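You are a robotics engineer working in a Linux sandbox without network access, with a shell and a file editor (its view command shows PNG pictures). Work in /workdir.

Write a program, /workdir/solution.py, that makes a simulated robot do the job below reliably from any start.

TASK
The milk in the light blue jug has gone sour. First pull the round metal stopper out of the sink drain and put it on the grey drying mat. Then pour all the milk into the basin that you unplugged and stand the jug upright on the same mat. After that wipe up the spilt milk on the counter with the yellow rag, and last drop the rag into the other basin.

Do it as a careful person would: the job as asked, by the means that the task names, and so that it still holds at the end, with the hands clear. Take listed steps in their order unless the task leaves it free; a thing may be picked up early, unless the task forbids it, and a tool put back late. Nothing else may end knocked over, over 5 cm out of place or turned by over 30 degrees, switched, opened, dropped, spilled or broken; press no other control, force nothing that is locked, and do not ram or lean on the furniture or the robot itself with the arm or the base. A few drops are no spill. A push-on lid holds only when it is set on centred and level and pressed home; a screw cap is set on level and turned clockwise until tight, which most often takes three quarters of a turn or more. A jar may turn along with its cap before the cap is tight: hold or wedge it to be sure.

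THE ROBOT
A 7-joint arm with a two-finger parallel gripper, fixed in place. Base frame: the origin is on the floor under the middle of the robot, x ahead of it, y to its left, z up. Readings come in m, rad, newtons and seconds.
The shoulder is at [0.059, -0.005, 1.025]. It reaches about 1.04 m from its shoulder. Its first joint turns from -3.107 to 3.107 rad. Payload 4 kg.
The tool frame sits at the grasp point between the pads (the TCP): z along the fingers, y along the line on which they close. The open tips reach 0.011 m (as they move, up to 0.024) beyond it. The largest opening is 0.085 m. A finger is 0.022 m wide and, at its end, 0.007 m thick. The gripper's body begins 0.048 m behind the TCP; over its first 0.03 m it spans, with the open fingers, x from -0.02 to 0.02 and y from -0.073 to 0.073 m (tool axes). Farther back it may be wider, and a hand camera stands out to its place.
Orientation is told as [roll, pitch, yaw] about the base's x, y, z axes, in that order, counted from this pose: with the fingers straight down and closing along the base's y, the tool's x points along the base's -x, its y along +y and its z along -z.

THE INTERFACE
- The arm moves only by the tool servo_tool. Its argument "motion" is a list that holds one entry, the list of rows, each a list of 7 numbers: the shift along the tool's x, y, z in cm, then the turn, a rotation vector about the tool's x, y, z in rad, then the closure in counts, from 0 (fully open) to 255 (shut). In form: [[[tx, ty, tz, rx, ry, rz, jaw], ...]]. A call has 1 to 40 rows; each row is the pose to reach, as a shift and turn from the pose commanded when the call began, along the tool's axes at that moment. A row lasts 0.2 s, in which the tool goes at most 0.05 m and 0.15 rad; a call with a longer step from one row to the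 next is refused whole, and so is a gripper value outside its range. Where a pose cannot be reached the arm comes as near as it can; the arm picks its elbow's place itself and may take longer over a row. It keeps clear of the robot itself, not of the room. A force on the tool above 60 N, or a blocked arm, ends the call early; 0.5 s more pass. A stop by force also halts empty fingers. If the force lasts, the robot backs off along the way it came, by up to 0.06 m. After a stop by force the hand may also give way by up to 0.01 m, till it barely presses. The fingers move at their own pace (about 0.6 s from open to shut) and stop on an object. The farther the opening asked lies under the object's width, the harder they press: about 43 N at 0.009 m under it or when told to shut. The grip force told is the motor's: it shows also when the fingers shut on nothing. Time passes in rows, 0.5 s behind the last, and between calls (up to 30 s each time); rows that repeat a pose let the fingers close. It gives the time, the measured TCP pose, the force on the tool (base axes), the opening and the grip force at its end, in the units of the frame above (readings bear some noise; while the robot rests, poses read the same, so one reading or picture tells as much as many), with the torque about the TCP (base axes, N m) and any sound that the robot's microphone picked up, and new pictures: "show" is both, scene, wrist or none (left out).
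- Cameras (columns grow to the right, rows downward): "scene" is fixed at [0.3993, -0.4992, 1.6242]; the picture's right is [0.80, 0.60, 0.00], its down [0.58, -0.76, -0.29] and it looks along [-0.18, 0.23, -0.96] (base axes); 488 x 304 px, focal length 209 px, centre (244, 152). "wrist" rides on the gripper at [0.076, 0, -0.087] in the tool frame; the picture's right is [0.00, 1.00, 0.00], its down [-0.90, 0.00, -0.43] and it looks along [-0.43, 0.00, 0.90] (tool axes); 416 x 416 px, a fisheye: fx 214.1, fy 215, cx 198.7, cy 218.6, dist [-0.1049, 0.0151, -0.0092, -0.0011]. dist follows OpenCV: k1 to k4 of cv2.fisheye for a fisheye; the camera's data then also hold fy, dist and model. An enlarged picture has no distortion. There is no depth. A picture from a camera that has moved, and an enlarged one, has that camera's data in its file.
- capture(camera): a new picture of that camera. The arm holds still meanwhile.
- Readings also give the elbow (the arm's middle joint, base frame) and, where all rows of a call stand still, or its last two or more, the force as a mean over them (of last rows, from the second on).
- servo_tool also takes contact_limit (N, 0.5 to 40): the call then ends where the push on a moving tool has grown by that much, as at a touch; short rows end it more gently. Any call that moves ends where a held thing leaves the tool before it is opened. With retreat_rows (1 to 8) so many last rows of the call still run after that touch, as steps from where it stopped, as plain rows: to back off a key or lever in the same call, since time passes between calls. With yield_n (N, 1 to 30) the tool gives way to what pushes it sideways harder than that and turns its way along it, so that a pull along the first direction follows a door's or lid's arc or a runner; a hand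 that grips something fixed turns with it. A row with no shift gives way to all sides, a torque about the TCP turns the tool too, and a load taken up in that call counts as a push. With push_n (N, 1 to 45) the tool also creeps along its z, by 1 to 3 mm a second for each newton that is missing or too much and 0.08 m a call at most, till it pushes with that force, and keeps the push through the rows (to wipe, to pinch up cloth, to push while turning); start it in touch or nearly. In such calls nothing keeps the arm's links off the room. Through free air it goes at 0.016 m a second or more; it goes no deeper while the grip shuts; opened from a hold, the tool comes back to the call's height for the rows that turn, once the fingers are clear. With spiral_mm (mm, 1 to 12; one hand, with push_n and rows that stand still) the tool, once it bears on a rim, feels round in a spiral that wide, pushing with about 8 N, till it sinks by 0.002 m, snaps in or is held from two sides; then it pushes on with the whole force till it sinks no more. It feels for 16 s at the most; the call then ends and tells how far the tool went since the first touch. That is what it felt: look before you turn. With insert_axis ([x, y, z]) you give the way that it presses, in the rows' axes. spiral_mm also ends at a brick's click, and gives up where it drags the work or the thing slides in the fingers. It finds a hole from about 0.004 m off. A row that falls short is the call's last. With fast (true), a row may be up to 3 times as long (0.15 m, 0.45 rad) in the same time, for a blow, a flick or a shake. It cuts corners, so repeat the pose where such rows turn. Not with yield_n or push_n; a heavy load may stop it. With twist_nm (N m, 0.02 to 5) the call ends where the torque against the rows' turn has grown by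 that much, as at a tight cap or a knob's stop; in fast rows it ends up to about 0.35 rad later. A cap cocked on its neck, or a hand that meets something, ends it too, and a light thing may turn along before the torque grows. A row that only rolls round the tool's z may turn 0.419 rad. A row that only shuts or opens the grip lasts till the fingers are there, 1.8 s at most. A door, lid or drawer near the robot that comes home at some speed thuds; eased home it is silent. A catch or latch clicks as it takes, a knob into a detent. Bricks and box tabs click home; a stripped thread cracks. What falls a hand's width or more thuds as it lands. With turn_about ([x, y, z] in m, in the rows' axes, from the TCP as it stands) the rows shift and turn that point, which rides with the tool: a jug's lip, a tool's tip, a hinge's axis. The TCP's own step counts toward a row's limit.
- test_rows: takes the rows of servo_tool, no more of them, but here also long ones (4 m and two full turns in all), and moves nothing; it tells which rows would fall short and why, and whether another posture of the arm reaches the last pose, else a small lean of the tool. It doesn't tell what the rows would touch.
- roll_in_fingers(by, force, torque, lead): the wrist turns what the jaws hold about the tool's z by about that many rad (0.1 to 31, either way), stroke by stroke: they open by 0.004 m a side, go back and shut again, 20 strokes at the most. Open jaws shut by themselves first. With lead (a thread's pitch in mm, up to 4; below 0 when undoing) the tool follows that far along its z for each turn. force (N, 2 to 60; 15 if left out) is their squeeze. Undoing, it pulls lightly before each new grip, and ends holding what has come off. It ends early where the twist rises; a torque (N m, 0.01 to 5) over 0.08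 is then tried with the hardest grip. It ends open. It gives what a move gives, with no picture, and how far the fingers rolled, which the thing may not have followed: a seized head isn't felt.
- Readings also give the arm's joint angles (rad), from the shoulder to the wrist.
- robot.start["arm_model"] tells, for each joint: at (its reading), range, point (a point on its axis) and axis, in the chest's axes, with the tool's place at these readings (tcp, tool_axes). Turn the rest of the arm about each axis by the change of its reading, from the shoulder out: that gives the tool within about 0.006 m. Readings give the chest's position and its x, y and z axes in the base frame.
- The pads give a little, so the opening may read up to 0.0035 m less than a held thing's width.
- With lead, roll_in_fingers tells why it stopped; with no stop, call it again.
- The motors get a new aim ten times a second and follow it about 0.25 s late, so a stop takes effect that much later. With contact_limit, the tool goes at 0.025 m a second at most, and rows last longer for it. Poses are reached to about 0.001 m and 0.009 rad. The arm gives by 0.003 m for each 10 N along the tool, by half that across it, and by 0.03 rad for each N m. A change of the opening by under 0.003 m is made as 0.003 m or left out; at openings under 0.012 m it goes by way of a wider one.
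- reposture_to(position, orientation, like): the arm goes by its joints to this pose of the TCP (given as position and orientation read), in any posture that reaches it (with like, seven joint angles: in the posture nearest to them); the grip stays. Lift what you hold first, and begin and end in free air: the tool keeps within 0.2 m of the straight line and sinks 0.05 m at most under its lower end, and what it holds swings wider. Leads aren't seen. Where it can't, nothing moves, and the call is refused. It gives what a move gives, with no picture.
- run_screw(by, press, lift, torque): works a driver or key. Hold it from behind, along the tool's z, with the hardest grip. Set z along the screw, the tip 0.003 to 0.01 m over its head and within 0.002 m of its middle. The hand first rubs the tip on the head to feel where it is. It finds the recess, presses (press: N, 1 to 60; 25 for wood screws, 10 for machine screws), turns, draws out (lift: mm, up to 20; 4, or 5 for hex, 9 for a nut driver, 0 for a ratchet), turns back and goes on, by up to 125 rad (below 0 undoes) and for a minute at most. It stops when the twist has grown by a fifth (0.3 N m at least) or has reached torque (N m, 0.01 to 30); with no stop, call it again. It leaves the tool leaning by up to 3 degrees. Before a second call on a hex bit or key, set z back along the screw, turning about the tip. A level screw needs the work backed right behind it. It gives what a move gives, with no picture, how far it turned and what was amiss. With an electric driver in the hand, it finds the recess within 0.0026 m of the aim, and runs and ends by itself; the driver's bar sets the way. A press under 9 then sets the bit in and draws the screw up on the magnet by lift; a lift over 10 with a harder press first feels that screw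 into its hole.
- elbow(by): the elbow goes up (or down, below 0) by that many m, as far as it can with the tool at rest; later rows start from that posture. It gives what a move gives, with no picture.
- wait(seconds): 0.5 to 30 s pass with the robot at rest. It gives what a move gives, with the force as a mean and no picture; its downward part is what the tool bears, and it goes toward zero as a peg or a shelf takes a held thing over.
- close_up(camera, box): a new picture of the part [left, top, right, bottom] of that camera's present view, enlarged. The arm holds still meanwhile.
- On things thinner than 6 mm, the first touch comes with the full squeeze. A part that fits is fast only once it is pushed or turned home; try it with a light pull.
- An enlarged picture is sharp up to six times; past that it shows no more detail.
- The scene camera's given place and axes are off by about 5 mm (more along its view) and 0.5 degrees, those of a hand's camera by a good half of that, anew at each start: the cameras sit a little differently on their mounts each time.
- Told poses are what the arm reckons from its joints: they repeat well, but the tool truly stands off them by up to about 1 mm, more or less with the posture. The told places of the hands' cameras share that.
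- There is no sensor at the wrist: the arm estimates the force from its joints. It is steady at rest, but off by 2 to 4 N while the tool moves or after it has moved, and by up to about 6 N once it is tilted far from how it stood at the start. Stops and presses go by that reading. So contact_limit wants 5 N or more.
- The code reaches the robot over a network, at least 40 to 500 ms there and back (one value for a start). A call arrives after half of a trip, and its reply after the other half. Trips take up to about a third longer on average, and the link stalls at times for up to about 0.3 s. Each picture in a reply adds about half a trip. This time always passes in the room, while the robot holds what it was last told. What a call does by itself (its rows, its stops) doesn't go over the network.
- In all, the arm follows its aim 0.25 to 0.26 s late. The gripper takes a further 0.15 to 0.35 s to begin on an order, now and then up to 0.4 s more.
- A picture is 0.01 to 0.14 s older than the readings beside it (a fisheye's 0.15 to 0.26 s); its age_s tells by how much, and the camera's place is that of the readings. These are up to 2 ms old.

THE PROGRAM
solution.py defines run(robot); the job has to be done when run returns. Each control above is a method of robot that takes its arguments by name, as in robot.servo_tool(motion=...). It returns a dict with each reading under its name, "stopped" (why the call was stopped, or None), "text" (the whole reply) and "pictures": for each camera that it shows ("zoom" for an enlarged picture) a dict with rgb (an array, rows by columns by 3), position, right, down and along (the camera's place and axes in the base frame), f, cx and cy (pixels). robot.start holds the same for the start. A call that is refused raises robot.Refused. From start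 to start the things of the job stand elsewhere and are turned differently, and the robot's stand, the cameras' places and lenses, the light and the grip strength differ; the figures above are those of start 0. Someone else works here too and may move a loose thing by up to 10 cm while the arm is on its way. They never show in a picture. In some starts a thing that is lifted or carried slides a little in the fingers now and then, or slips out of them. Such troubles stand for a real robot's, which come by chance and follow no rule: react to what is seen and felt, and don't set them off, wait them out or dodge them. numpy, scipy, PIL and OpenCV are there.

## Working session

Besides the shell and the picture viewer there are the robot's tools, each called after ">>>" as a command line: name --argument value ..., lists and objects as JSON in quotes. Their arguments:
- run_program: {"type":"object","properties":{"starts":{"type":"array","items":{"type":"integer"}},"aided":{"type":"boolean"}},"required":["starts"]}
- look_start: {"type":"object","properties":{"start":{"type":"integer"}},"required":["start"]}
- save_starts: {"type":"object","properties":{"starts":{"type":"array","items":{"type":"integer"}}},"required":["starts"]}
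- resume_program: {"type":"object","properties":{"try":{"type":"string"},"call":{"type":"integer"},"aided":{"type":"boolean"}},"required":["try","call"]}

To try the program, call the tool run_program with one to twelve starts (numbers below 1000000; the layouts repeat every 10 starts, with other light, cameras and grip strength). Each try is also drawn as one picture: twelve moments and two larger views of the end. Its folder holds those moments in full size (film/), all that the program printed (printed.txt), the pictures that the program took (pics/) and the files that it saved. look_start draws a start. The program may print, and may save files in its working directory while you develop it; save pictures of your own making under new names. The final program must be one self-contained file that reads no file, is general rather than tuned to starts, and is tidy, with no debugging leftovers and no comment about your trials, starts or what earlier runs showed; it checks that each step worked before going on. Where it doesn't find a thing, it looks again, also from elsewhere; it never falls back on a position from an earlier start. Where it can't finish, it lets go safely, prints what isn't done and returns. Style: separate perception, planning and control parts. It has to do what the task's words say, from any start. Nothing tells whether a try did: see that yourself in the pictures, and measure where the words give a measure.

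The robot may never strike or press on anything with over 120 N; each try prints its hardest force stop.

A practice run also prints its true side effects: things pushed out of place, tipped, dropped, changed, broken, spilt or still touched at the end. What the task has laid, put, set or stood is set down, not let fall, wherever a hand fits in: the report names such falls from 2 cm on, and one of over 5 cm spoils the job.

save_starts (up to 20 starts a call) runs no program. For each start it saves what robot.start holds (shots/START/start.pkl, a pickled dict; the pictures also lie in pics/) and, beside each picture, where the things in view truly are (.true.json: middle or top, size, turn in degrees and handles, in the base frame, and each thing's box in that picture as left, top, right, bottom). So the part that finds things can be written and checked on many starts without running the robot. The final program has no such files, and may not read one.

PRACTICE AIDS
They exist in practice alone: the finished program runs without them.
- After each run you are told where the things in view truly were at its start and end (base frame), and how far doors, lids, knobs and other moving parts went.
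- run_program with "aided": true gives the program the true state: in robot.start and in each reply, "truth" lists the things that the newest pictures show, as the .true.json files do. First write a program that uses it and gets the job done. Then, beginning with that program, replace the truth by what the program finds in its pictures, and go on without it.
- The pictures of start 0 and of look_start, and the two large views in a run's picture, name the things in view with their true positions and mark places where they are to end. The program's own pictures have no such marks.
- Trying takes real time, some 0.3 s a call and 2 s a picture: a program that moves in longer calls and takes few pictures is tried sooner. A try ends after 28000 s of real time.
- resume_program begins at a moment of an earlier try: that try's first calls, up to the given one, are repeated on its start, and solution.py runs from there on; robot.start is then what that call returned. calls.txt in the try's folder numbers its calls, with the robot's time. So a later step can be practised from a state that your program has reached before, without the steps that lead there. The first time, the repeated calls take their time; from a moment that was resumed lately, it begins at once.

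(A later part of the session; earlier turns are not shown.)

```bash
cd /workdir; sed -n 780,1150p solution.py
```

```text
        count = max(1, math.ceil(max(distance / step, angle / swing) - 1e-6))
        rotation = turn_vector(a.R.T @ b.R)
        rows += [Pose(a.p + (b.p - a.p) * share, a.R @ turn(rotation * share))
                 for share in np.arange(1, count + 1) / count]
    return rows


def way_back(here, trail):
    """The poses of a trail in reverse, from the one nearest to here, with its loops left out."""
    way = []
    while trail:
        costs = np.array([gap(here, pose) for pose in trail]) @ [1.0, 0.2]
        index = np.argmax(costs <= max(costs.min(), 0.01))
        here, trail = trail[index], trail[:index]
        way.append(here)
    return way


def handle_grip(azimuth):
    """The tool in the jug's frame when it holds the handle: one finger through the loop, the other outside."""
    return placing(hand_axes(azimuth, radians(26)), 0.007 * UP, HANDLE_BAR)


GRIP_AZIMUTH = radians(95)
HANDLE_GRIP = handle_grip(GRIP_AZIMUTH)


def workable(grip):
    """A grip much like this one, in which the hand stays off the counter while the jug stands on it."""
    pitch = np.clip(-math.asin(grip.R[2, 2]), radians(10), radians(60))
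    return Pose(grip.p, hand_axes(bearing(grip.R[:, 2]), pitch))


def leaning(jug, share=1.0):
    """The jug leant towards the hand: should it slide, it swings against the finger in the loop, not off it."""
    return jug @ placing(turn([share * radians(14), 0, 0]), HANDLE_BAR, HANDLE_BAR)


class Kinematics:
    """Postures of the arm, worked out for many poses at once."""

    def __init__(self, start):
        model = start['arm_model']
        chest = Pose(np.array(start['chest position']), np.array(start['chest axes']).T)
        self.rest, self.limits = np.array(model['at']), np.array(model['range'])
        self.points, self.axes = chest.apply(model['point']), np.array(model['axis']) @ chest.R.T
        self.tool = chest @ Pose(np.array(model['tcp']), np.array(model['tool_axes']).T)
        self.shoulder, self.mast = at_height(self.points[0], self.points[1][2]), chest.apply(MAST)

    def forward(self, joints):
        """The tool's places and axes, and the Jacobians."""
        R, shift = np.tile(np.eye(3), (len(joints), 1, 1)), np.zeros(3)
        hinges = []
        for point, axis, angles in zip(self.points, self.axes, (joints - self.rest).T):
            hinges.append((R @ point + shift, R @ axis))
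            R = R @ turn(np.outer(angles, axis))
            shift = hinges[-1][0] - R @ point
        places = R @ self.tool.p + shift
        columns = [np.hstack([np.cross(axis, places - point), WRIST_LENGTH * axis]) for point, axis in hinges]
        return places, R @ self.tool.R, np.stack(columns, -1)

    def solve(self, poses, joints=None):
        """Elbow-up postures for poses, and how far each is from joint limits, singular postures and the mast."""
        places, axes = np.array([pose.p for pose in poses]), np.array([pose.R for pose in poses])
        wrists = places - WRIST_LENGTH * axes[..., 2] - self.shoulder
        azimuths = np.arctan2(wrists[:, 1], wrists[:, 0])
        if joints is None:
            joints = np.outer(azimuths, [0.75, 0, 0, 0, 0, 0, 0]) + [0, 0.5, 0, 1.5, 0, 0.9, 0]
        joints[:, 2] = -0.45 * azimuths  # the first joint lags, which keeps the elbow off the robot's mast
        for _ in range(30):
            p, R, jacobian = self.forward(joints)
            jacobian[..., 2] = 0
            error = np.hstack([places - p, WRIST_LENGTH * turn_vector(axes @ R.swapaxes(1, 2))])
            pull = np.linalg.solve(jacobian @ jacobian.swapaxes(1, 2) + 1e-4 * np.eye(6), error[..., None])
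            step = np.sum(jacobian * pull, 1)
            joints = joints + step / np.maximum(1, np.abs(step).max(1, keepdims=True) / 0.3)
        room = np.minimum(joints - self.limits[:, 0], self.limits[:, 1] - joints).min(1)
        off_mast = np.linalg.norm((wrists + self.shoulder - self.mast)[:, :2], axis=1) - MAST_DISTANCE
        room = np.min([room, joints[:, 1] + 0.05, joints[:, 3] - 0.25, np.abs(joints[:, 5]), 6 * off_mast], 0)
        return joints, np.where(np.linalg.norm(error, axis=1) < 0.003, room, -1.0)

    def margins(self, paths):
        """For each of some paths of equally many poses, the least room that the arm has along it."""
        joints, least = None, np.inf
        for poses in zip(*paths):
            joints, room = self.solve(poses, joints)
            least = np.minimum(least, room)
        return least


class Planner:
    """Tool poses and paths. The counter's height and the direction across it are set once they are seen."""

    def __init__(self, start):
        self.kinematics = Kinematics(start)
        self.shoulder = self.kinematics.shoulder
        self.clear_height = self.perch(0).p[2] - 0.11
        self.counter = self.inward = None
        self.room = 0.18  # how far the arm is to stay from its limits at the jug's handle

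    def azimuth(self, point):
        return bearing(point - self.shoulder)

    def reaching(self, point, offset=np.zeros(3), flattest=radians(65)):
        """A pose from above that brings an offset of the tool to a point, with the wrist at an easy distance."""
        lean = (apart(point, self.shoulder) - offset[0] - WRIST_DISTANCE) / (WRIST_LENGTH + offset[2])
        pitch = np.clip(math.acos(np.clip(lean, -1, 1)), flattest, radians(102))
        return placing(hand_axes(self.azimuth(point), pitch), offset, point)

    def within_reach(self, pose):
        """The pose, with the hand leaning towards the shoulder if the wrist would otherwise be too far away."""
        out = pose.p - self.shoulder
        distance = np.linalg.norm(out)
        allowed = (distance ** 2 + WRIST_LENGTH ** 2 - WRIST_REACH ** 2) / (2 * distance * WRIST_LENGTH)
        excess = math.acos(np.clip(pose.R[:, 2] @ out / distance, -1, 1)) - math.acos(np.clip(allowed, -1, 1))
        if excess <= 0:
            return pose
        axis = np.cross(pose.R[:, 2], out)
        return Pose(pose.p, turn(excess * axis / np.linalg.norm(axis)) @ pose.R)

    def roomy(self, pose):
        """The pose, shifted outward if the wrist would otherwise be too near to the first joint's axis."""
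        wrist = pose.p - WRIST_LENGTH * pose.R[:, 2]
        return pose.shifted(max(0.0, WRIST_DISTANCE - apart(wrist, self.shoulder)) * heading(self.azimuth(wrist)))

    def transit(self, start, goal):
        """The way through free air between two poses: directly if they are near, else from perch to perch."""
        def at_least(pose, z):
            return Pose(at_height(pose.p, max(pose.p[2], z)), pose.R)

        if apart(start.p, goal.p) < 0.16:
            lift, swing, over = at_least(start, goal.p[2]), [], at_least(goal, start.p[2])
        else:
            first, last = self.azimuth(start.p), self.azimuth(goal.p)
            swing = [self.perch(azimuth) for azimuth in np.linspace(first, last, 2 + int(abs(last - first) / 0.08))]
            lift, over = at_least(start, self.clear_height), at_least(goal, self.clear_height)
        approach = subdivide((swing or [lift])[-1], [over], 0.04, 0.12)
        return [lift] + swing, [self.roomy(pose) for pose in approach] + [goal]

    def looking(self, point, distance):
        return self.reaching(point, CAMERA_PLACE + distance * SIGHT)

    def looking_past(self, point, towards):
        """A look from beside a point, so that what hangs from the fingers does not hide it."""
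        azimuth = self.azimuth(point)
        side = np.sign(self.azimuth(towards) - azimuth) * heading(azimuth + math.pi / 2)
        return self.reaching(at_height(point + 0.16 * side - 0.06 * heading(azimuth), self.counter + 0.22))

    def perch(self, azimuth, radius=0.41):
        """A pose near the robot and above everything on the counter."""
        return self.reaching(self.shoulder + radius * heading(azimuth) + 0.195 * UP)

    def survey(self, attempt, start):
        """Poses for a look round, beginning on the nearer side; each attempt looks from other places."""
        radius, count = ((0.46, 7), (0.43, 10), (0.44, 9))[attempt % 3]
        azimuths = np.radians(np.linspace(-90, 90, count)) * (-1 if self.azimuth(start) > 0 else 1)
        return [self.perch(azimuth, radius) for azimuth in azimuths]

    def slanting_looks(self, point):
        """A perch near a point, and two slanting looks at the counter from there, to the right and to the left."""
        azimuth = np.clip(self.azimuth(point), -radians(60), radians(60))
        perch = self.perch(azimuth, 0.46)
        return perch, [Pose(perch.p, hand_axes(azimuth + radians(side), radians(40))) for side in (-70, 70)]

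    def mat_spot(self, grid, mat, sink, taken=None):
        """A place with bare mat all round, as near to the robot and the sink as may be, and clear of another."""
        clearance = grid.clearance(mat)
        cost = grid.distances(self.shoulder) + grid.distances(sink) + 20 * np.maximum(0.06 - clearance, 0)
        if taken is not None:
            cost += 5 * np.maximum(0.145 - grid.distances(taken), 0)
        return grid.best(np.where(clearance > 0, -cost, -np.inf))

    def knob_grasp(self, stopper, along_mat=False):
        """The grasp of the stopper's knob; on the mat the hand is turned to keep clear of the dish rack."""
        azimuth = self.azimuth(stopper)
        if along_mat:
            azimuth = self.inward + np.clip(wrap(azimuth - self.inward), -radians(20), radians(20))
        return placing(hand_axes(azimuth, radians(72)), 0.012 * UP, stopper + 0.012 * UP)

    @staticmethod
    def handle_approach(jug, grip=HANDLE_GRIP):
        """Poses over, before and at the handle; the last is a little outward, to keep off the jug's wall."""
        at = (jug @ handle_grip(bearing(grip.R[:, 2]))).shifted(0.003 * jug.R[:, 0])
        before = at.shifted(-0.06 * at.R[:, 2])
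        return [before.shifted(0.08 * UP), before, at]

    def handy_jug(self, jug, places):
        """A pose in which the arm has room to take the jug's handle, or None if the jug stands well enough.

        The handle points roughly back at the robot. The jug goes to one of the other places only if room is short.
        """
        goals = [upright(place, self.azimuth(place) - radians(angle))
                 for place in (jug.p, *places) for angle in (165, 160, 170, 155, 175, 150, 145)]
        present, *margins = self.kinematics.margins([self.handle_approach(pose) for pose in [jug] + goals])
        slides = np.array([apart(goal.p, jug.p) for goal in goals])
        ample = self.room + np.where(slides > 0, 0.06, 0.12)
        goal = goals[np.argmax(np.minimum(margins, ample) - 1.2 * slides)]
        distance, angle = gap(jug, goal)
        if (distance < 0.01 and angle < radians(5)) or (angle < radians(20) and present > self.room):
            return None
        return goal

    def jug_turn(self, jug, goal, lag):
        """The angle and poses of a stroke that takes the jug by its wall to a goal, turning it all or part of the way.

        The stroke overshoots by the angle that the jug is expected to lag.
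        """
        def stroke(side, facing, lean, amount, count):
            angles = jug.yaw + side + np.linspace(0, amount, count)
            poses = [Pose(place + 0.106 * UP + 0.038 * heading(angle), hand_axes(angle + facing, math.pi / 2 - lean))
                     for place, angle in zip(np.linspace(jug.p, goal.p, count), angles)]
            return [poses[0].shifted(0.06 * UP)] + poses

        open_side = bearing(-heading(self.azimuth(jug.p)) - heading(self.inward))
        sides = np.radians([-135, -120, -100, -80, -60, -40, 40, 60, 80, 100, 120, 135])
        pinches = list(itertools.product(sides, np.radians([-90, 90]), np.radians([0, 15, 30, 45])))
        whole = wrap(goal.yaw - jug.yaw)
        whole += np.clip(whole, -lag, lag)
        for amount in whole * np.array([1, 0.66, 0.5, 0.33, 0.2]):
            margins = self.kinematics.margins([stroke(*pinch, amount, 4) for pinch in pinches])
            options = []
            for (side, facing, lean), margin in zip(pinches, margins):
                off = np.abs(wrap(jug.yaw + side + np.linspace(0, amount, 5) - open_side)).max()
                if off < radians(78) and margin >= 0.12:
                    options.append((1.3 * lean + off / 2 + 0.3 * facing - 3 * min(margin, 0.35), side, facing, lean))
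            if options:
                count = 2 + int(max(abs(amount) / 0.08, apart(jug.p, goal.p) / 0.004))
                return amount, stroke(*min(options)[1:], amount, count)
        raise Setback('the arm cannot turn the jug where it stands')

    def pouring(self, drain, tilt):
        """The jug's pose at a tilt in degrees, with its lip over the drain and as low as the basin allows."""
        yaw = self.azimuth(drain) + radians(np.interp(tilt, [20, 70], [-165, -125]))
        lip = at_height(drain, self.counter + np.interp(tilt, [0, 15, 55, 115], [0.175, 0.13, 0.015, 0.02]))
        jug = placing(turn(UP * yaw) @ turn([0, -radians(tilt), 0]), JUG_LIP, lip)
        return leaning(jug, np.interp(tilt, [20, 60], [1, 0]))

    def detour(self, start, end, mat_corner):
        """The point, if one is needed, by which a level way leads round the front of the mat and its rack."""
        gate = at_height(mat_corner - 0.135 * heading(self.inward), end[2])
        return [gate] if np.dot((start - gate)[:2], (end - gate)[:2]) < 0 else []

    def carrying(self, point):
        """The leaning jug at a point, turned so that the arm has room."""
        jugs = [leaning(upright(point, self.azimuth(point) - radians(angle))) for angle in (160, 155, 165, 150, 145)]
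        return jugs[np.argmax(np.minimum(self.kinematics.solve([jug @ HANDLE_GRIP for jug in jugs])[1], 0.25))]

    def jug_to_basin(self, jug, drain, mat_corner):
        """Poses of the jug on its way to the basin."""
        end = self.pouring(drain, 0)
        points = [at_height(jug.p, end.p[2])] + self.detour(jug.p, end.p, mat_corner)
        return [self.carrying(point) for point in points] + [end]

    def rag_way(self, start, end, mat_corner):
        """Poses that carry the rag over sink and counter, where it can be picked up again should it fall."""
        start, end = (at_height(point, self.counter + 0.22) for point in (start, end))
        corners = [upright(point) for point in [start] + self.detour(start, end, mat_corner) + [end]]
        return [self.reaching(pose.p) for pose in subdivide(corners[0], corners, 0.04, 1.0)]

    def jug_on_mat(self, spot, grip):
        """How to stand the jug on a spot, with the hand along the mat's free side; both make up for any swing."""
        yaw = self.inward - GRIP_AZIMUTH - wrap(bearing(grip.R[:, 2]) - GRIP_AZIMUTH) / 2
        jugs = [upright(spot, yaw + radians(angle)) for angle in (5, 10, 0, 15, -5, 20)]
        paths = [self.handle_approach(jug, grip) + [leaning(jug.shifted(0.055 * UP)) @ grip] for jug in jugs]
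        return jugs[np.argmax(np.minimum(self.kinematics.margins(paths), 0.3))]

    def rag_grasp(self, rag, drains):
        """A pinch from straight above that closes along the rag; in a basin the camera keeps off the wall."""
        middle = rag.mean(0)
        across = bearing(np.linalg.eigh(np.cov(rag[:, :2].T))[1][:, 0])
        facing = self.azimuth(middle)
        if middle[2] < self.counter - 0.06:
            facing = bearing(min(drains, key=lambda drain: apart(drain, middle)) - middle)
        grasps = [Pose(middle, hand_axes(azimuth, math.pi / 2))
                  for azimuth in sorted((across, across + math.pi), key=lambda azimuth: abs(wrap(azimuth - facing)))]
        return grasps[np.argmax(np.minimum(self.kinematics.solve(grasps)[1], 0.1))]

    def wiping(self, spill, number):
        """A zigzag over a spill that hardly leaves it; each pass begins on another side."""
        def near_spill(point):
            nearest = min(spill, key=lambda other: apart(point, other))
            return nearest + (point - nearest) * min(1.0, 0.01 / (apart(point, nearest) + 1e-9))

        middle = spill.mean(0)
        axes = self.reaching(middle, flattest=radians(75)).R
        frame = upright(middle, self.azimuth(middle) + number * math.pi / 2)
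        local = frame.inverse().apply(spill)
        low, high = local.min(0), local.max(0)
        lanes = np.linspace(low[1] - 0.005, high[1] + 0.005, 2 + int((high[1] - low[1]) / 0.018))
        ends = np.array([low[0] + 0.005, high[0] - 0.005])
        return [Pose(near_spill(frame.apply([x, y, 0])), axes) for i, y in enumerate(lanes) for x in ends[::(-1) ** i]]

    def rag_drop(self, basin, other):
        """The pose from which the rag is let go: down in a basin, short of the tap, towards the other basin."""
        point = basin - 0.1 * heading(self.inward) + 0.08 * heading(bearing(other - basin))
        return Pose(at_height(point, self.counter - 0.045), hand_axes(self.inward, radians(72)))


# --------------------------------------------------------------------------------------------------
# Control
# --------------------------------------------------------------------------------------------------

OPEN, ROUND_KNOB, ROUND_WALL, ROUND_HANDLE, SHUT = 0, 110, 150, 180, 255  # closures of the fingers
BRISK, STEADY, GENTLE = (0.04, 0.12), (0.02, 0.06), (0.005, 0.03)  # longest step and turn of a row


class Arm:
    """Moves the tool and the fingers, and keeps the latest readings."""

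    def __init__(self, robot, plan):
        self.robot, self.plan = robot, plan
        self.jaw = OPEN
        self.trail = []  # the poses gone through since the fingers last opened or shut
        self.stalled = False  # whether the last move fell short without touching anything
        self.read(robot.start)

    def read(self, reply):
        axes = Rotation.from_euler('xyz', reply['orientation']).as_matrix() @ FINGERS_DOWN
        self.pose = Pose(np.array(reply['position'], float), axes)
        self.joints, self.width = np.array(reply['joint angles']), reply['width']
        return reply

    @property
    def holding(self):
        return self.jaw == SHUT and self.width > 0.0015

    def follow(self, poses, pace, **options):
        """Go through the poses; returns why the arm did not get to the last one, or None."""
        while poses:
            poses = [self.plan.within_reach(pose) for pose in subdivide(self.pose, poses, *pace)]
            poses = subdivide(self.pose, poses, 0.045, 0.14)
            batch, poses = poses[:40], poses[40:]
            steps = [self.pose.inverse() @ pose for pose in batch]
            rows = [np.r_[100 * step.p, turn_vector(step.R)].tolist() + [self.jaw] for step in steps]
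            self.trail += batch
            stopped = self.read(self.robot.servo_tool(motion=[rows], **options))['stopped']
            distance, angle = gap(self.pose, batch[-1])
            self.stalled = not stopped and (distance > 0.02 or angle > 0.12)
            if stopped or self.stalled:
                return stopped or 'the arm fell short of a pose'
        return None

    def move(self, poses, pace=BRISK, **options):
        trouble = self.follow(poses, pace, **options)
        if trouble:
            raise Setback(trouble)

    def feel(self, pose, force=8):
        """Go slowly to a pose; returns whether something was touched on the way."""
        return self.follow([pose], GENTLE, contact_limit=force) is not None

    def rise(self, by, pace=BRISK):
        self.move([self.pose.shifted(by * UP)], pace)

    def grip(self, jaw, rows=1, **options):
        self.jaw = jaw
        self.read(self.robot.servo_tool(motion=[[[0, 0, 0, 0, 0, 0, jaw]] * rows], **options))
        self.trail = [self.pose]

    def wait(self, seconds):
        self.read(self.robot.wait(seconds=seconds))

    def picture(self):
        """A wrist picture, taken once the hand has come to rest."""
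        self.wait(0.5)
        return self.robot.capture(camera='wrist')['pictures']['wrist']

    def reposture(self, pose, joints):
        angles = Rotation.from_matrix(pose.R @ FINGERS_DOWN.T).as_euler('xyz')
        self.read(self.robot.reposture_to(position=pose.p.tolist(), orientation=angles.tolist(), like=joints.tolist()))
```

```bash
cd /workdir; sed -n 1150,1600p solution.py
```

```text
class Job:
    """The steps of the job. Each looks first, acts, checks the result and raises Setback if that is amiss."""

    def __init__(self, robot):
        self.plan = Planner(robot.start)
        self.arm = Arm(robot, self.plan)
        self.mount, self.white = upright(np.zeros(3)), np.ones(3)  # corrections of the wrist camera
        self.surveys = 0
        self.drain = self.other_drain = self.stopper = self.rag = None
        self.grid = self.mat = self.stone = None  # a grid on the counter, and what its cells showed at first
        self.jug_places, self.spills = [], []
        self.release = OPEN  # the closure that lets go of what is being handled

    # Getting about and looking

    def take_posture(self, pose):
        """Bring the arm into its usual posture at a pose in free air, if it is far from that."""
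        joints = self.plan.kinematics.solve([pose])[0][0]
        if np.abs(joints - self.arm.joints).max() > 0.35:
            with contextlib.suppress(self.arm.robot.Refused):
                self.arm.reposture(pose, joints)

    def travel(self, goal):
        departure, arrival = self.plan.transit(self.arm.pose, goal)
        if len(departure) > 1:
            self.arm.move(departure)
            self.take_posture(departure[-1])
            departure = []
        self.arm.move(departure + arrival)

    def look(self):
        view = View(self.arm.picture(), self.arm.pose, self.arm.width, self.white)
        view.pose = view.pose @ self.mount
        return view

    def look_from(self, pose):
        self.travel(pose)
        return self.look()

    def look_down(self, point, distance):
        """A view of a point from above; for a point down in a basin the hand stays over the rim."""
        return self.look_from(self.plan.looking(point, max(distance, self.plan.counter + 0.17 - point[2])))

    def look_twice(self, point):
        side = 0.07 * heading(self.plan.azimuth(point) + math.pi / 2)
        return [self.look_down(point + sign * side, 0.28) for sign in (-1, 1)]

    def look_round(self):
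        poses = self.plan.survey(self.surveys, self.arm.pose.p)
        self.surveys += 1
        views = [self.look_from(poses[0])]
        for pose in poses[1:]:
            self.arm.move([pose])
            views.append(self.look())
        return views

    def look_aslant(self, point):
        perch, poses = self.plan.slanting_looks(point)
        self.travel(perch)
        views = []
        for pose in poses:
            views.append(self.look_from(pose))
            self.arm.move([perch])
        return views

    def counter_grid(self, cell):
        return Grid(at_height(self.plan.shoulder, self.plan.counter), 0.95, cell)

    def find_things(self):
        """Look round, calibrate the camera on the stone, and note where everything is."""
        plan = self.plan
        self.take_posture(plan.perch(plan.azimuth(self.arm.pose.p)))
        self.mount = upright(np.zeros(3))
        views = self.look_round()
        counter = rough_counter_height(views)
        self.mount, plan.counter = calibrate(views + self.look_aslant(stoniest_place(views, counter)), counter)
        for view in views:
            view.pose = view.pose @ self.mount
        drains = sorted(find_drains(views, plan.counter), key=lambda drain: -drain.shine)
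        if len(drains) < 2:
            raise Setback('the two drains were not found')
        self.drain, self.other_drain, self.white = drains[0].point, drains[1].point, drains[0].white
        self.stopper = self.drain
        across = np.cross(self.drain - self.other_drain, UP)
        plan.inward = bearing(across * np.dot(across, self.drain - plan.shoulder))
        for view in views:
            view.balance(self.white)
        self.grid = self.counter_grid(0.004)
        self.mat, self.stone = find_mat(views, self.grid), bare_stone(views, self.grid)
        if self.mat is None:
            raise Setback('the mat was not found')
        self.note_loose_things(views)

    def note_loose_things(self, views):
        plan = self.plan
        self.jug_places = jug_candidates(views, plan.shoulder, 0.85, plan.counter)
        rag = find_rag(views, plan.counter)
        self.rag = None if rag is None else rag.mean(0)

    def search(self):
        """Look round anew for the loose things, with the fingers close together so that they hide less."""
        if not self.arm.holding:
            self.arm.jaw = ROUND_HANDLE
        views = self.look_round()
        self.note_loose_things(views)
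        return views

    def not_found(self, name):
        """Search for the sake of the next attempt, and give up this one."""
        self.search()
        return Setback(f'{name} was not found')

    def share_on_mat(self, point, radius):
        return self.mat[self.grid.distances(point) < radius].mean()

    # The stopper

    def unplug(self):
        if not self.stopper_is_on_mat():
            self.take_stopper()
            self.put_stopper_on_mat()
            if not self.stopper_is_on_mat():
                raise Setback('the stopper is not on the mat')

    def stopper_spot(self):
        spot = self.plan.mat_spot(self.grid, self.mat, self.drain)
        return spot + (MAT_THICKNESS + STOPPER_HEIGHT / 2) * UP

    def stopper_is_on_mat(self):
        """Find the stopper: where it last was, or else anywhere from the mat to the drain."""
        spot = self.stopper_spot()
        for place in (self.stopper, at_height((self.drain + spot) / 2, spot[2]), self.drain, spot):
            view = self.look_down(place, 0.28)
            found = find_stopper_anywhere(view, place, self.drain, spot[2])
            if found is not None:
                self.stopper = found
                return (self.share_on_mat(found, STOPPER_RADIUS + 0.006) > 0.99
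                        and shows_mat_round(view, at_height(found, self.plan.counter)))
        raise Setback('the stopper was not found')

    def take_stopper(self):
        arm = self.arm
        arm.jaw = self.release = ROUND_KNOB
        view = self.look_from(self.plan.knob_grasp(self.stopper).shifted(0.09 * UP))
        stopper = find_stopper(view, self.stopper, 0.03, least=0.45)
        if stopper is None:
            raise Setback('the stopper is no longer under the hand')
        grasp = self.plan.knob_grasp(stopper)
        arm.move([grasp.shifted(0.03 * UP)])
        if arm.feel(grasp.shifted(-0.02 * UP)):
            arm.rise(0.005, GENTLE)
        arm.grip(SHUT)
        arm.rise(0.03, GENTLE)
        if abs(arm.width - KNOB_WIDTH) > 0.008:
            raise Setback('the fingers missed the stopper\'s knob')

    def put_stopper_on_mat(self):
        arm, spot = self.arm, self.stopper_spot()
        down = self.plan.knob_grasp(spot, along_mat=True)
        over = down.shifted(0.06 * UP)
        self.stopper = spot
        arm.move([Pose(at_height(arm.pose.p, over.p[2]), arm.pose.R), over, down.shifted(0.025 * UP)])
        if arm.feel(down.shifted(-0.012 * UP), 6) and arm.pose.p[2] > down.p[2] + 0.006:
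            arm.feel(down.shifted(-0.012 * UP), 8)
        arm.grip(ROUND_KNOB)
        arm.rise(0.1)

    # The jug

    def empty_jug(self):
        jug, full, places = self.locate_jug()
        if full or not self.stands_on_mat(jug):
            grip = self.take_jug(self.make_jug_handy(jug, places))
            self.pour(grip)
            self.put_jug_on_mat(grip)
            jug, full, _ = self.locate_jug()
            if full or not self.stands_on_mat(jug):
                raise Setback('there is still milk in the jug' if full else 'the jug does not stand on the mat')

    def jug_spot(self):
        return self.plan.mat_spot(self.grid, self.mat, self.drain, taken=self.stopper) + MAT_THICKNESS * UP

    def stands_on_mat(self, jug):
        return self.share_on_mat(jug.p, JUG_WALL[0][1]) > 0.85

    def locate_jug(self):
        """The standing jug's pose, whether it holds milk, and the free places round it, all from straight above."""
        for place in self.jug_places:
            for _ in range(3):
                view = self.look_down(place + 0.1 * UP, 0.21)
                jug = find_jug(view, place)
                if jug is None:
                    break
                place, off = at_height(jug.p, place[2]), apart(jug.p, place)
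                if off < 0.03:
                    self.jug_places = [place]
                    standing = upright(place, jug.yaw)
                    return standing, holds_milk(view, jug), free_places(view, standing)
        raise self.not_found('the jug')

    def recheck_jug(self, jug):
        """The jug's pose as seen from where the hand is now, provided that it has hardly changed."""
        fit = refine_jug(self.look(), jug, (0.008, 0.004, 0.003))
        if fit.quality < 0.4 or apart(fit.pose.p, jug.p) > 0.012 or abs(wrap(fit.pose.yaw - jug.yaw)) > 0.2:
            raise Setback('the jug is not where it was')
        return upright(at_height(fit.pose.p, jug.p[2]), fit.pose.yaw)

    def make_jug_handy(self, jug, places):
        """Turn the jug until its handle can be taken; each stroke makes up for how far the one before lagged."""
        lag = radians(2)
        for _ in range(5):
            goal = self.plan.handy_jug(jug, places)
            if goal is None or self.stands_on_mat(jug):
                break
            amount, (over, *stroke) = self.plan.jug_turn(jug, goal, lag)
            expected = jug.yaw + amount
            self.turn_jug(jug, over, stroke)
            jug, _, places = self.locate_jug()
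            lag = np.clip(np.sign(amount) * wrap(expected - jug.yaw), 0, radians(9))
        return jug

    def turn_jug(self, jug, over, stroke):
        arm = self.arm
        arm.jaw = self.release = ROUND_WALL
        self.travel(over)
        shift = self.recheck_jug(jug).p - jug.p
        stroke = [pose.shifted(shift) for pose in stroke]
        arm.move([stroke[0].shifted(0.045 * UP)])
        if arm.feel(stroke[0]) and arm.feel(stroke[0]):
            raise Setback('the fingers met the jug\'s rim')
        arm.grip(SHUT)
        arm.move(stroke[1:], STEADY)
        arm.grip(ROUND_WALL)
        arm.rise(0.07, STEADY)

    def take_jug(self, jug):
        """Lift the jug by its handle; returns the tool's pose in the jug's frame."""
        arm = self.arm
        arm.jaw = self.release = ROUND_HANDLE
        self.travel(self.plan.handle_approach(jug)[0])
        jug = self.recheck_jug(jug)
        arm.move(self.plan.handle_approach(jug)[1:2], STEADY)
        jug = self.recheck_jug(jug)
        _, before, at = self.plan.handle_approach(jug)
        arm.move([before], STEADY)
        if arm.feel(at) and arm.feel(at):
            raise Setback('the fingers did not get round the handle')
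        arm.move([jug @ HANDLE_GRIP], GENTLE)
        arm.grip(SHUT)
        grip = jug.inverse() @ arm.pose
        arm.rise(0.015, GENTLE)
        if abs(arm.width - HANDLE_WIDTH) > 0.002:
            raise Setback('the fingers do not hold the straight part of the handle')
        if gap(grip, self.check_grip(grip))[1] > radians(15):
            raise Setback('the jug has swung in the fingers')
        return grip

    def check_grip(self, grip):
        """The tool's pose in the frame of the held jug, corrected if that has slid or swung in the fingers."""
        view = self.look()
        if not self.arm.holding:
            raise Setback('the jug has left the fingers')
        fit = fit_held_jug(view, self.arm.pose @ grip.inverse(), self.arm.pose)
        seen = fit.pose.inverse() @ self.arm.pose
        distance, angle = gap(grip, seen)
        return grip if fit.quality < 0.45 or (distance < 0.008 and angle < radians(6)) else workable(seen)

    def pour(self, grip):
        """Carry the jug to the unplugged basin, empty it and bring it upright again."""
        def tilting(first, last, step):
            return [plan.pouring(self.drain, tilt) @ grip for tilt in np.arange(first, last + step / 2, step)]

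        arm, plan = self.arm, self.plan
        way = plan.jug_to_basin(arm.pose @ grip.inverse(), self.drain, self.stopper_spot())
        arm.move([jug @ grip for jug in way], STEADY)
        if not arm.holding:
            raise Setback('the jug has left the fingers')
        arm.move(tilting(0, 39, 3) + tilting(40, 115, 1.5))
        arm.wait(4)
        arm.move(tilting(115, 0, -5))

    def put_jug_on_mat(self, grip):
        """Bring the jug over the mat, correct for how it hangs there, and set it down."""
        arm, plan = self.arm, self.plan
        spot = self.jug_spot()
        self.jug_places.insert(0, spot)
        for _ in range(2):
            grip = self.check_grip(grip)
            jug = plan.jug_on_mat(spot, grip)
            arm.move([leaning(jug.shifted(0.055 * UP)) @ grip], STEADY)
        down = jug @ grip
        arm.move([leaning(jug.shifted(0.022 * UP)) @ grip, down.shifted(0.015 * UP)], STEADY)
        if arm.feel(down.shifted(-0.006 * UP), 6) and arm.pose.p[2] > down.p[2] + 0.005:
            arm.feel(down.shifted(-0.006 * UP), 8)
        arm.grip(ROUND_HANDLE)
        over, before, at = plan.handle_approach(jug, grip)
        arm.move([at], GENTLE)
        arm.move([before, over], STEADY)

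    # The rag

    def wipe(self):
        self.spills = self.spills or self.locate_spills()
        if not self.arm.holding:
            self.take_rag()
        while self.spills:
            self.wipe_up(self.spills[0])
            del self.spills[0]

    def locate_spills(self):
        """The milk that was spilt at the start, and any puddles that have come about since."""
        views = self.search()
        puddles = fresh_puddles(views, self.grid, self.stone & (self.grid.distances(self.jug_spot()) > 0.13))
        spill = find_spill(views, self.counter_grid(0.003), puddles)
        if spill is not None:
            spill = find_spill(self.look_twice(spill.mean(0)), Grid(spill.mean(0), 0.2, 0.002), puddles)
        if spill is None:
            raise Setback('the spilt milk was not found')
        return [spill] + puddles

    def take_rag(self):
        arm, plan = self.arm, self.plan
        arm.jaw = self.release = OPEN
        rag = None if self.rag is None else find_rag(self.look_twice(self.rag), plan.counter)
        if rag is None:
            raise self.not_found('the rag')
        self.rag = rag.mean(0)
        grasp = plan.rag_grasp(rag, (self.drain, self.other_drain))
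        view = self.look_from(Pose(at_height(grasp.p, plan.counter + 0.12), grasp.R))
        if not shows_rag(view, self.rag):
            raise Setback('the rag is not where it was')
        arm.move([grasp.shifted(0.06 * UP)])
        arm.feel(grasp.shifted(-0.01 * UP))
        arm.grip(SHUT, rows=8, push_n=8)
        arm.rise(0.03, GENTLE)
        arm.rise(plan.counter + 0.12 - arm.pose.p[2], STEADY)
        if not arm.holding:
            raise Setback('the fingers missed the rag')

    def carry_rag(self, goal):
        way = self.plan.rag_way(self.arm.pose.p, goal.p, self.stopper_spot())
        try:
            self.arm.move(way)
            self.take_posture(way[-1])
            self.arm.move([goal])
        finally:
            self.rag = at_height(self.arm.pose.p, self.plan.counter)

    def wipe_up(self, spill):
        """Wipe over a spill again and again, until a further pass makes no difference and no milk shows."""
        arm, plan = self.arm, self.plan
        middle = spill.mean(0)
        watch = plan.looking_past(middle, self.drain)
        self.carry_rag(watch)
        self.rag = middle
        before = self.look()
        for number in range(6):
            path = plan.wiping(spill, number)
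            first = Pose(middle, path[0].R) if number == 0 else path[0]
            arm.move([first.shifted(0.17 * UP), first.shifted(0.055 * UP)])
            arm.feel(first.shifted(0.015 * UP), 6)
            if number == 0:
                arm.wait(2)
            arm.move([Pose(at_height(pose.p, arm.pose.p[2]), pose.R) for pose in path], STEADY, push_n=5)
            arm.move([plan.reaching(at_height(arm.pose.p, watch.p[2])), watch])
            after = self.look()
            if not arm.holding:
                raise Setback('the rag slipped from the fingers')
            if number and darkening(before, after, spill) < 0.07:
                left = milk_left([after, self.look_from(watch.shifted(-0.08 * UP))], spill)
                if not left:
                    return
                spill = np.concatenate([spill] + left)
            before = after
        raise Setback('milk still shows on the counter')

    def drop_rag(self):
        arm = self.arm
        if not arm.holding and not self.rag_is_in_basin():
            self.take_rag()
        if arm.holding:
            drop = self.plan.rag_drop(self.other_drain, self.drain)
            self.carry_rag(drop.shifted(0.22 * UP))
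            arm.move([drop], STEADY)
            arm.grip(ROUND_KNOB)
            self.rag = at_height(drop.p, self.other_drain[2])
            arm.rise(0.2, STEADY)
            if not self.rag_is_in_basin():
                raise Setback('the rag is not in the other basin')

    def rag_is_in_basin(self):
        floor = at_height(self.plan.rag_drop(self.other_drain, self.drain).p, self.other_drain[2])
        rag = find_rag(self.look_twice(floor), self.plan.counter)
        if rag is None:
            return False
        self.rag = rag.mean(0)
        return self.rag[2] < self.plan.counter - 0.09 and apart(self.rag, self.other_drain) < 0.19

    # Setbacks

    def attempt(self, step, times):
        """Try a step until it passes its checks, getting clear after each setback."""
        for _ in range(times):
            try:
                step()
                return True
            except (Setback, self.arm.robot.Refused) as trouble:
                print(f'Setback: {trouble}')
                self.get_clear(keep_rag=True)
        return False

    def get_clear(self, keep_rag=False):
        """Set down what is held where it was taken, and withdraw; after a stall, plan for more room from then on."""
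        arm = self.arm
        if arm.stalled:
            self.plan.room += 0.05
            arm.follow(way_back(arm.pose, arm.trail)[:10], STEADY)
        if not (keep_rag and arm.holding and self.release == OPEN):
            if arm.holding:
                *way, source = way_back(arm.pose, arm.trail)
                astray = arm.follow(way[:-2], STEADY)
                arm.feel(arm.pose.shifted(-0.3 * UP) if astray else source)
            arm.grip(self.release)
        back = arm.pose.shifted(-0.06 * arm.pose.R[:, 2])
        if arm.pose.p[2] < self.plan.clear_height:
            arm.follow([back, Pose(at_height(back.p, max(back.p[2], self.plan.clear_height)), back.R)], STEADY)

    def park(self):
        self.arm.follow([self.plan.perch(self.plan.azimuth(self.arm.pose.p))], BRISK)


def run(robot):
    job = Job(robot)
    steps = ((job.find_things, 3, 'find the sink and the mat'),
             (job.unplug, 5, 'put the stopper on the mat'),
             (job.empty_jug, 7, 'pour the milk away and stand the jug on the mat'),
             (job.wipe, 5, 'wipe up the spilt milk'),
             (job.drop_rag, 4, 'drop the rag into the other basin'))
    for index, (step, times, _) in enumerate(steps):
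        if not job.attempt(step, times):
            job.get_clear()
            print('Not done: ' + '; '.join(name for *_, name in steps[index:]) + '.')
            break
    else:
        print('All steps are done.')
    job.park()
```

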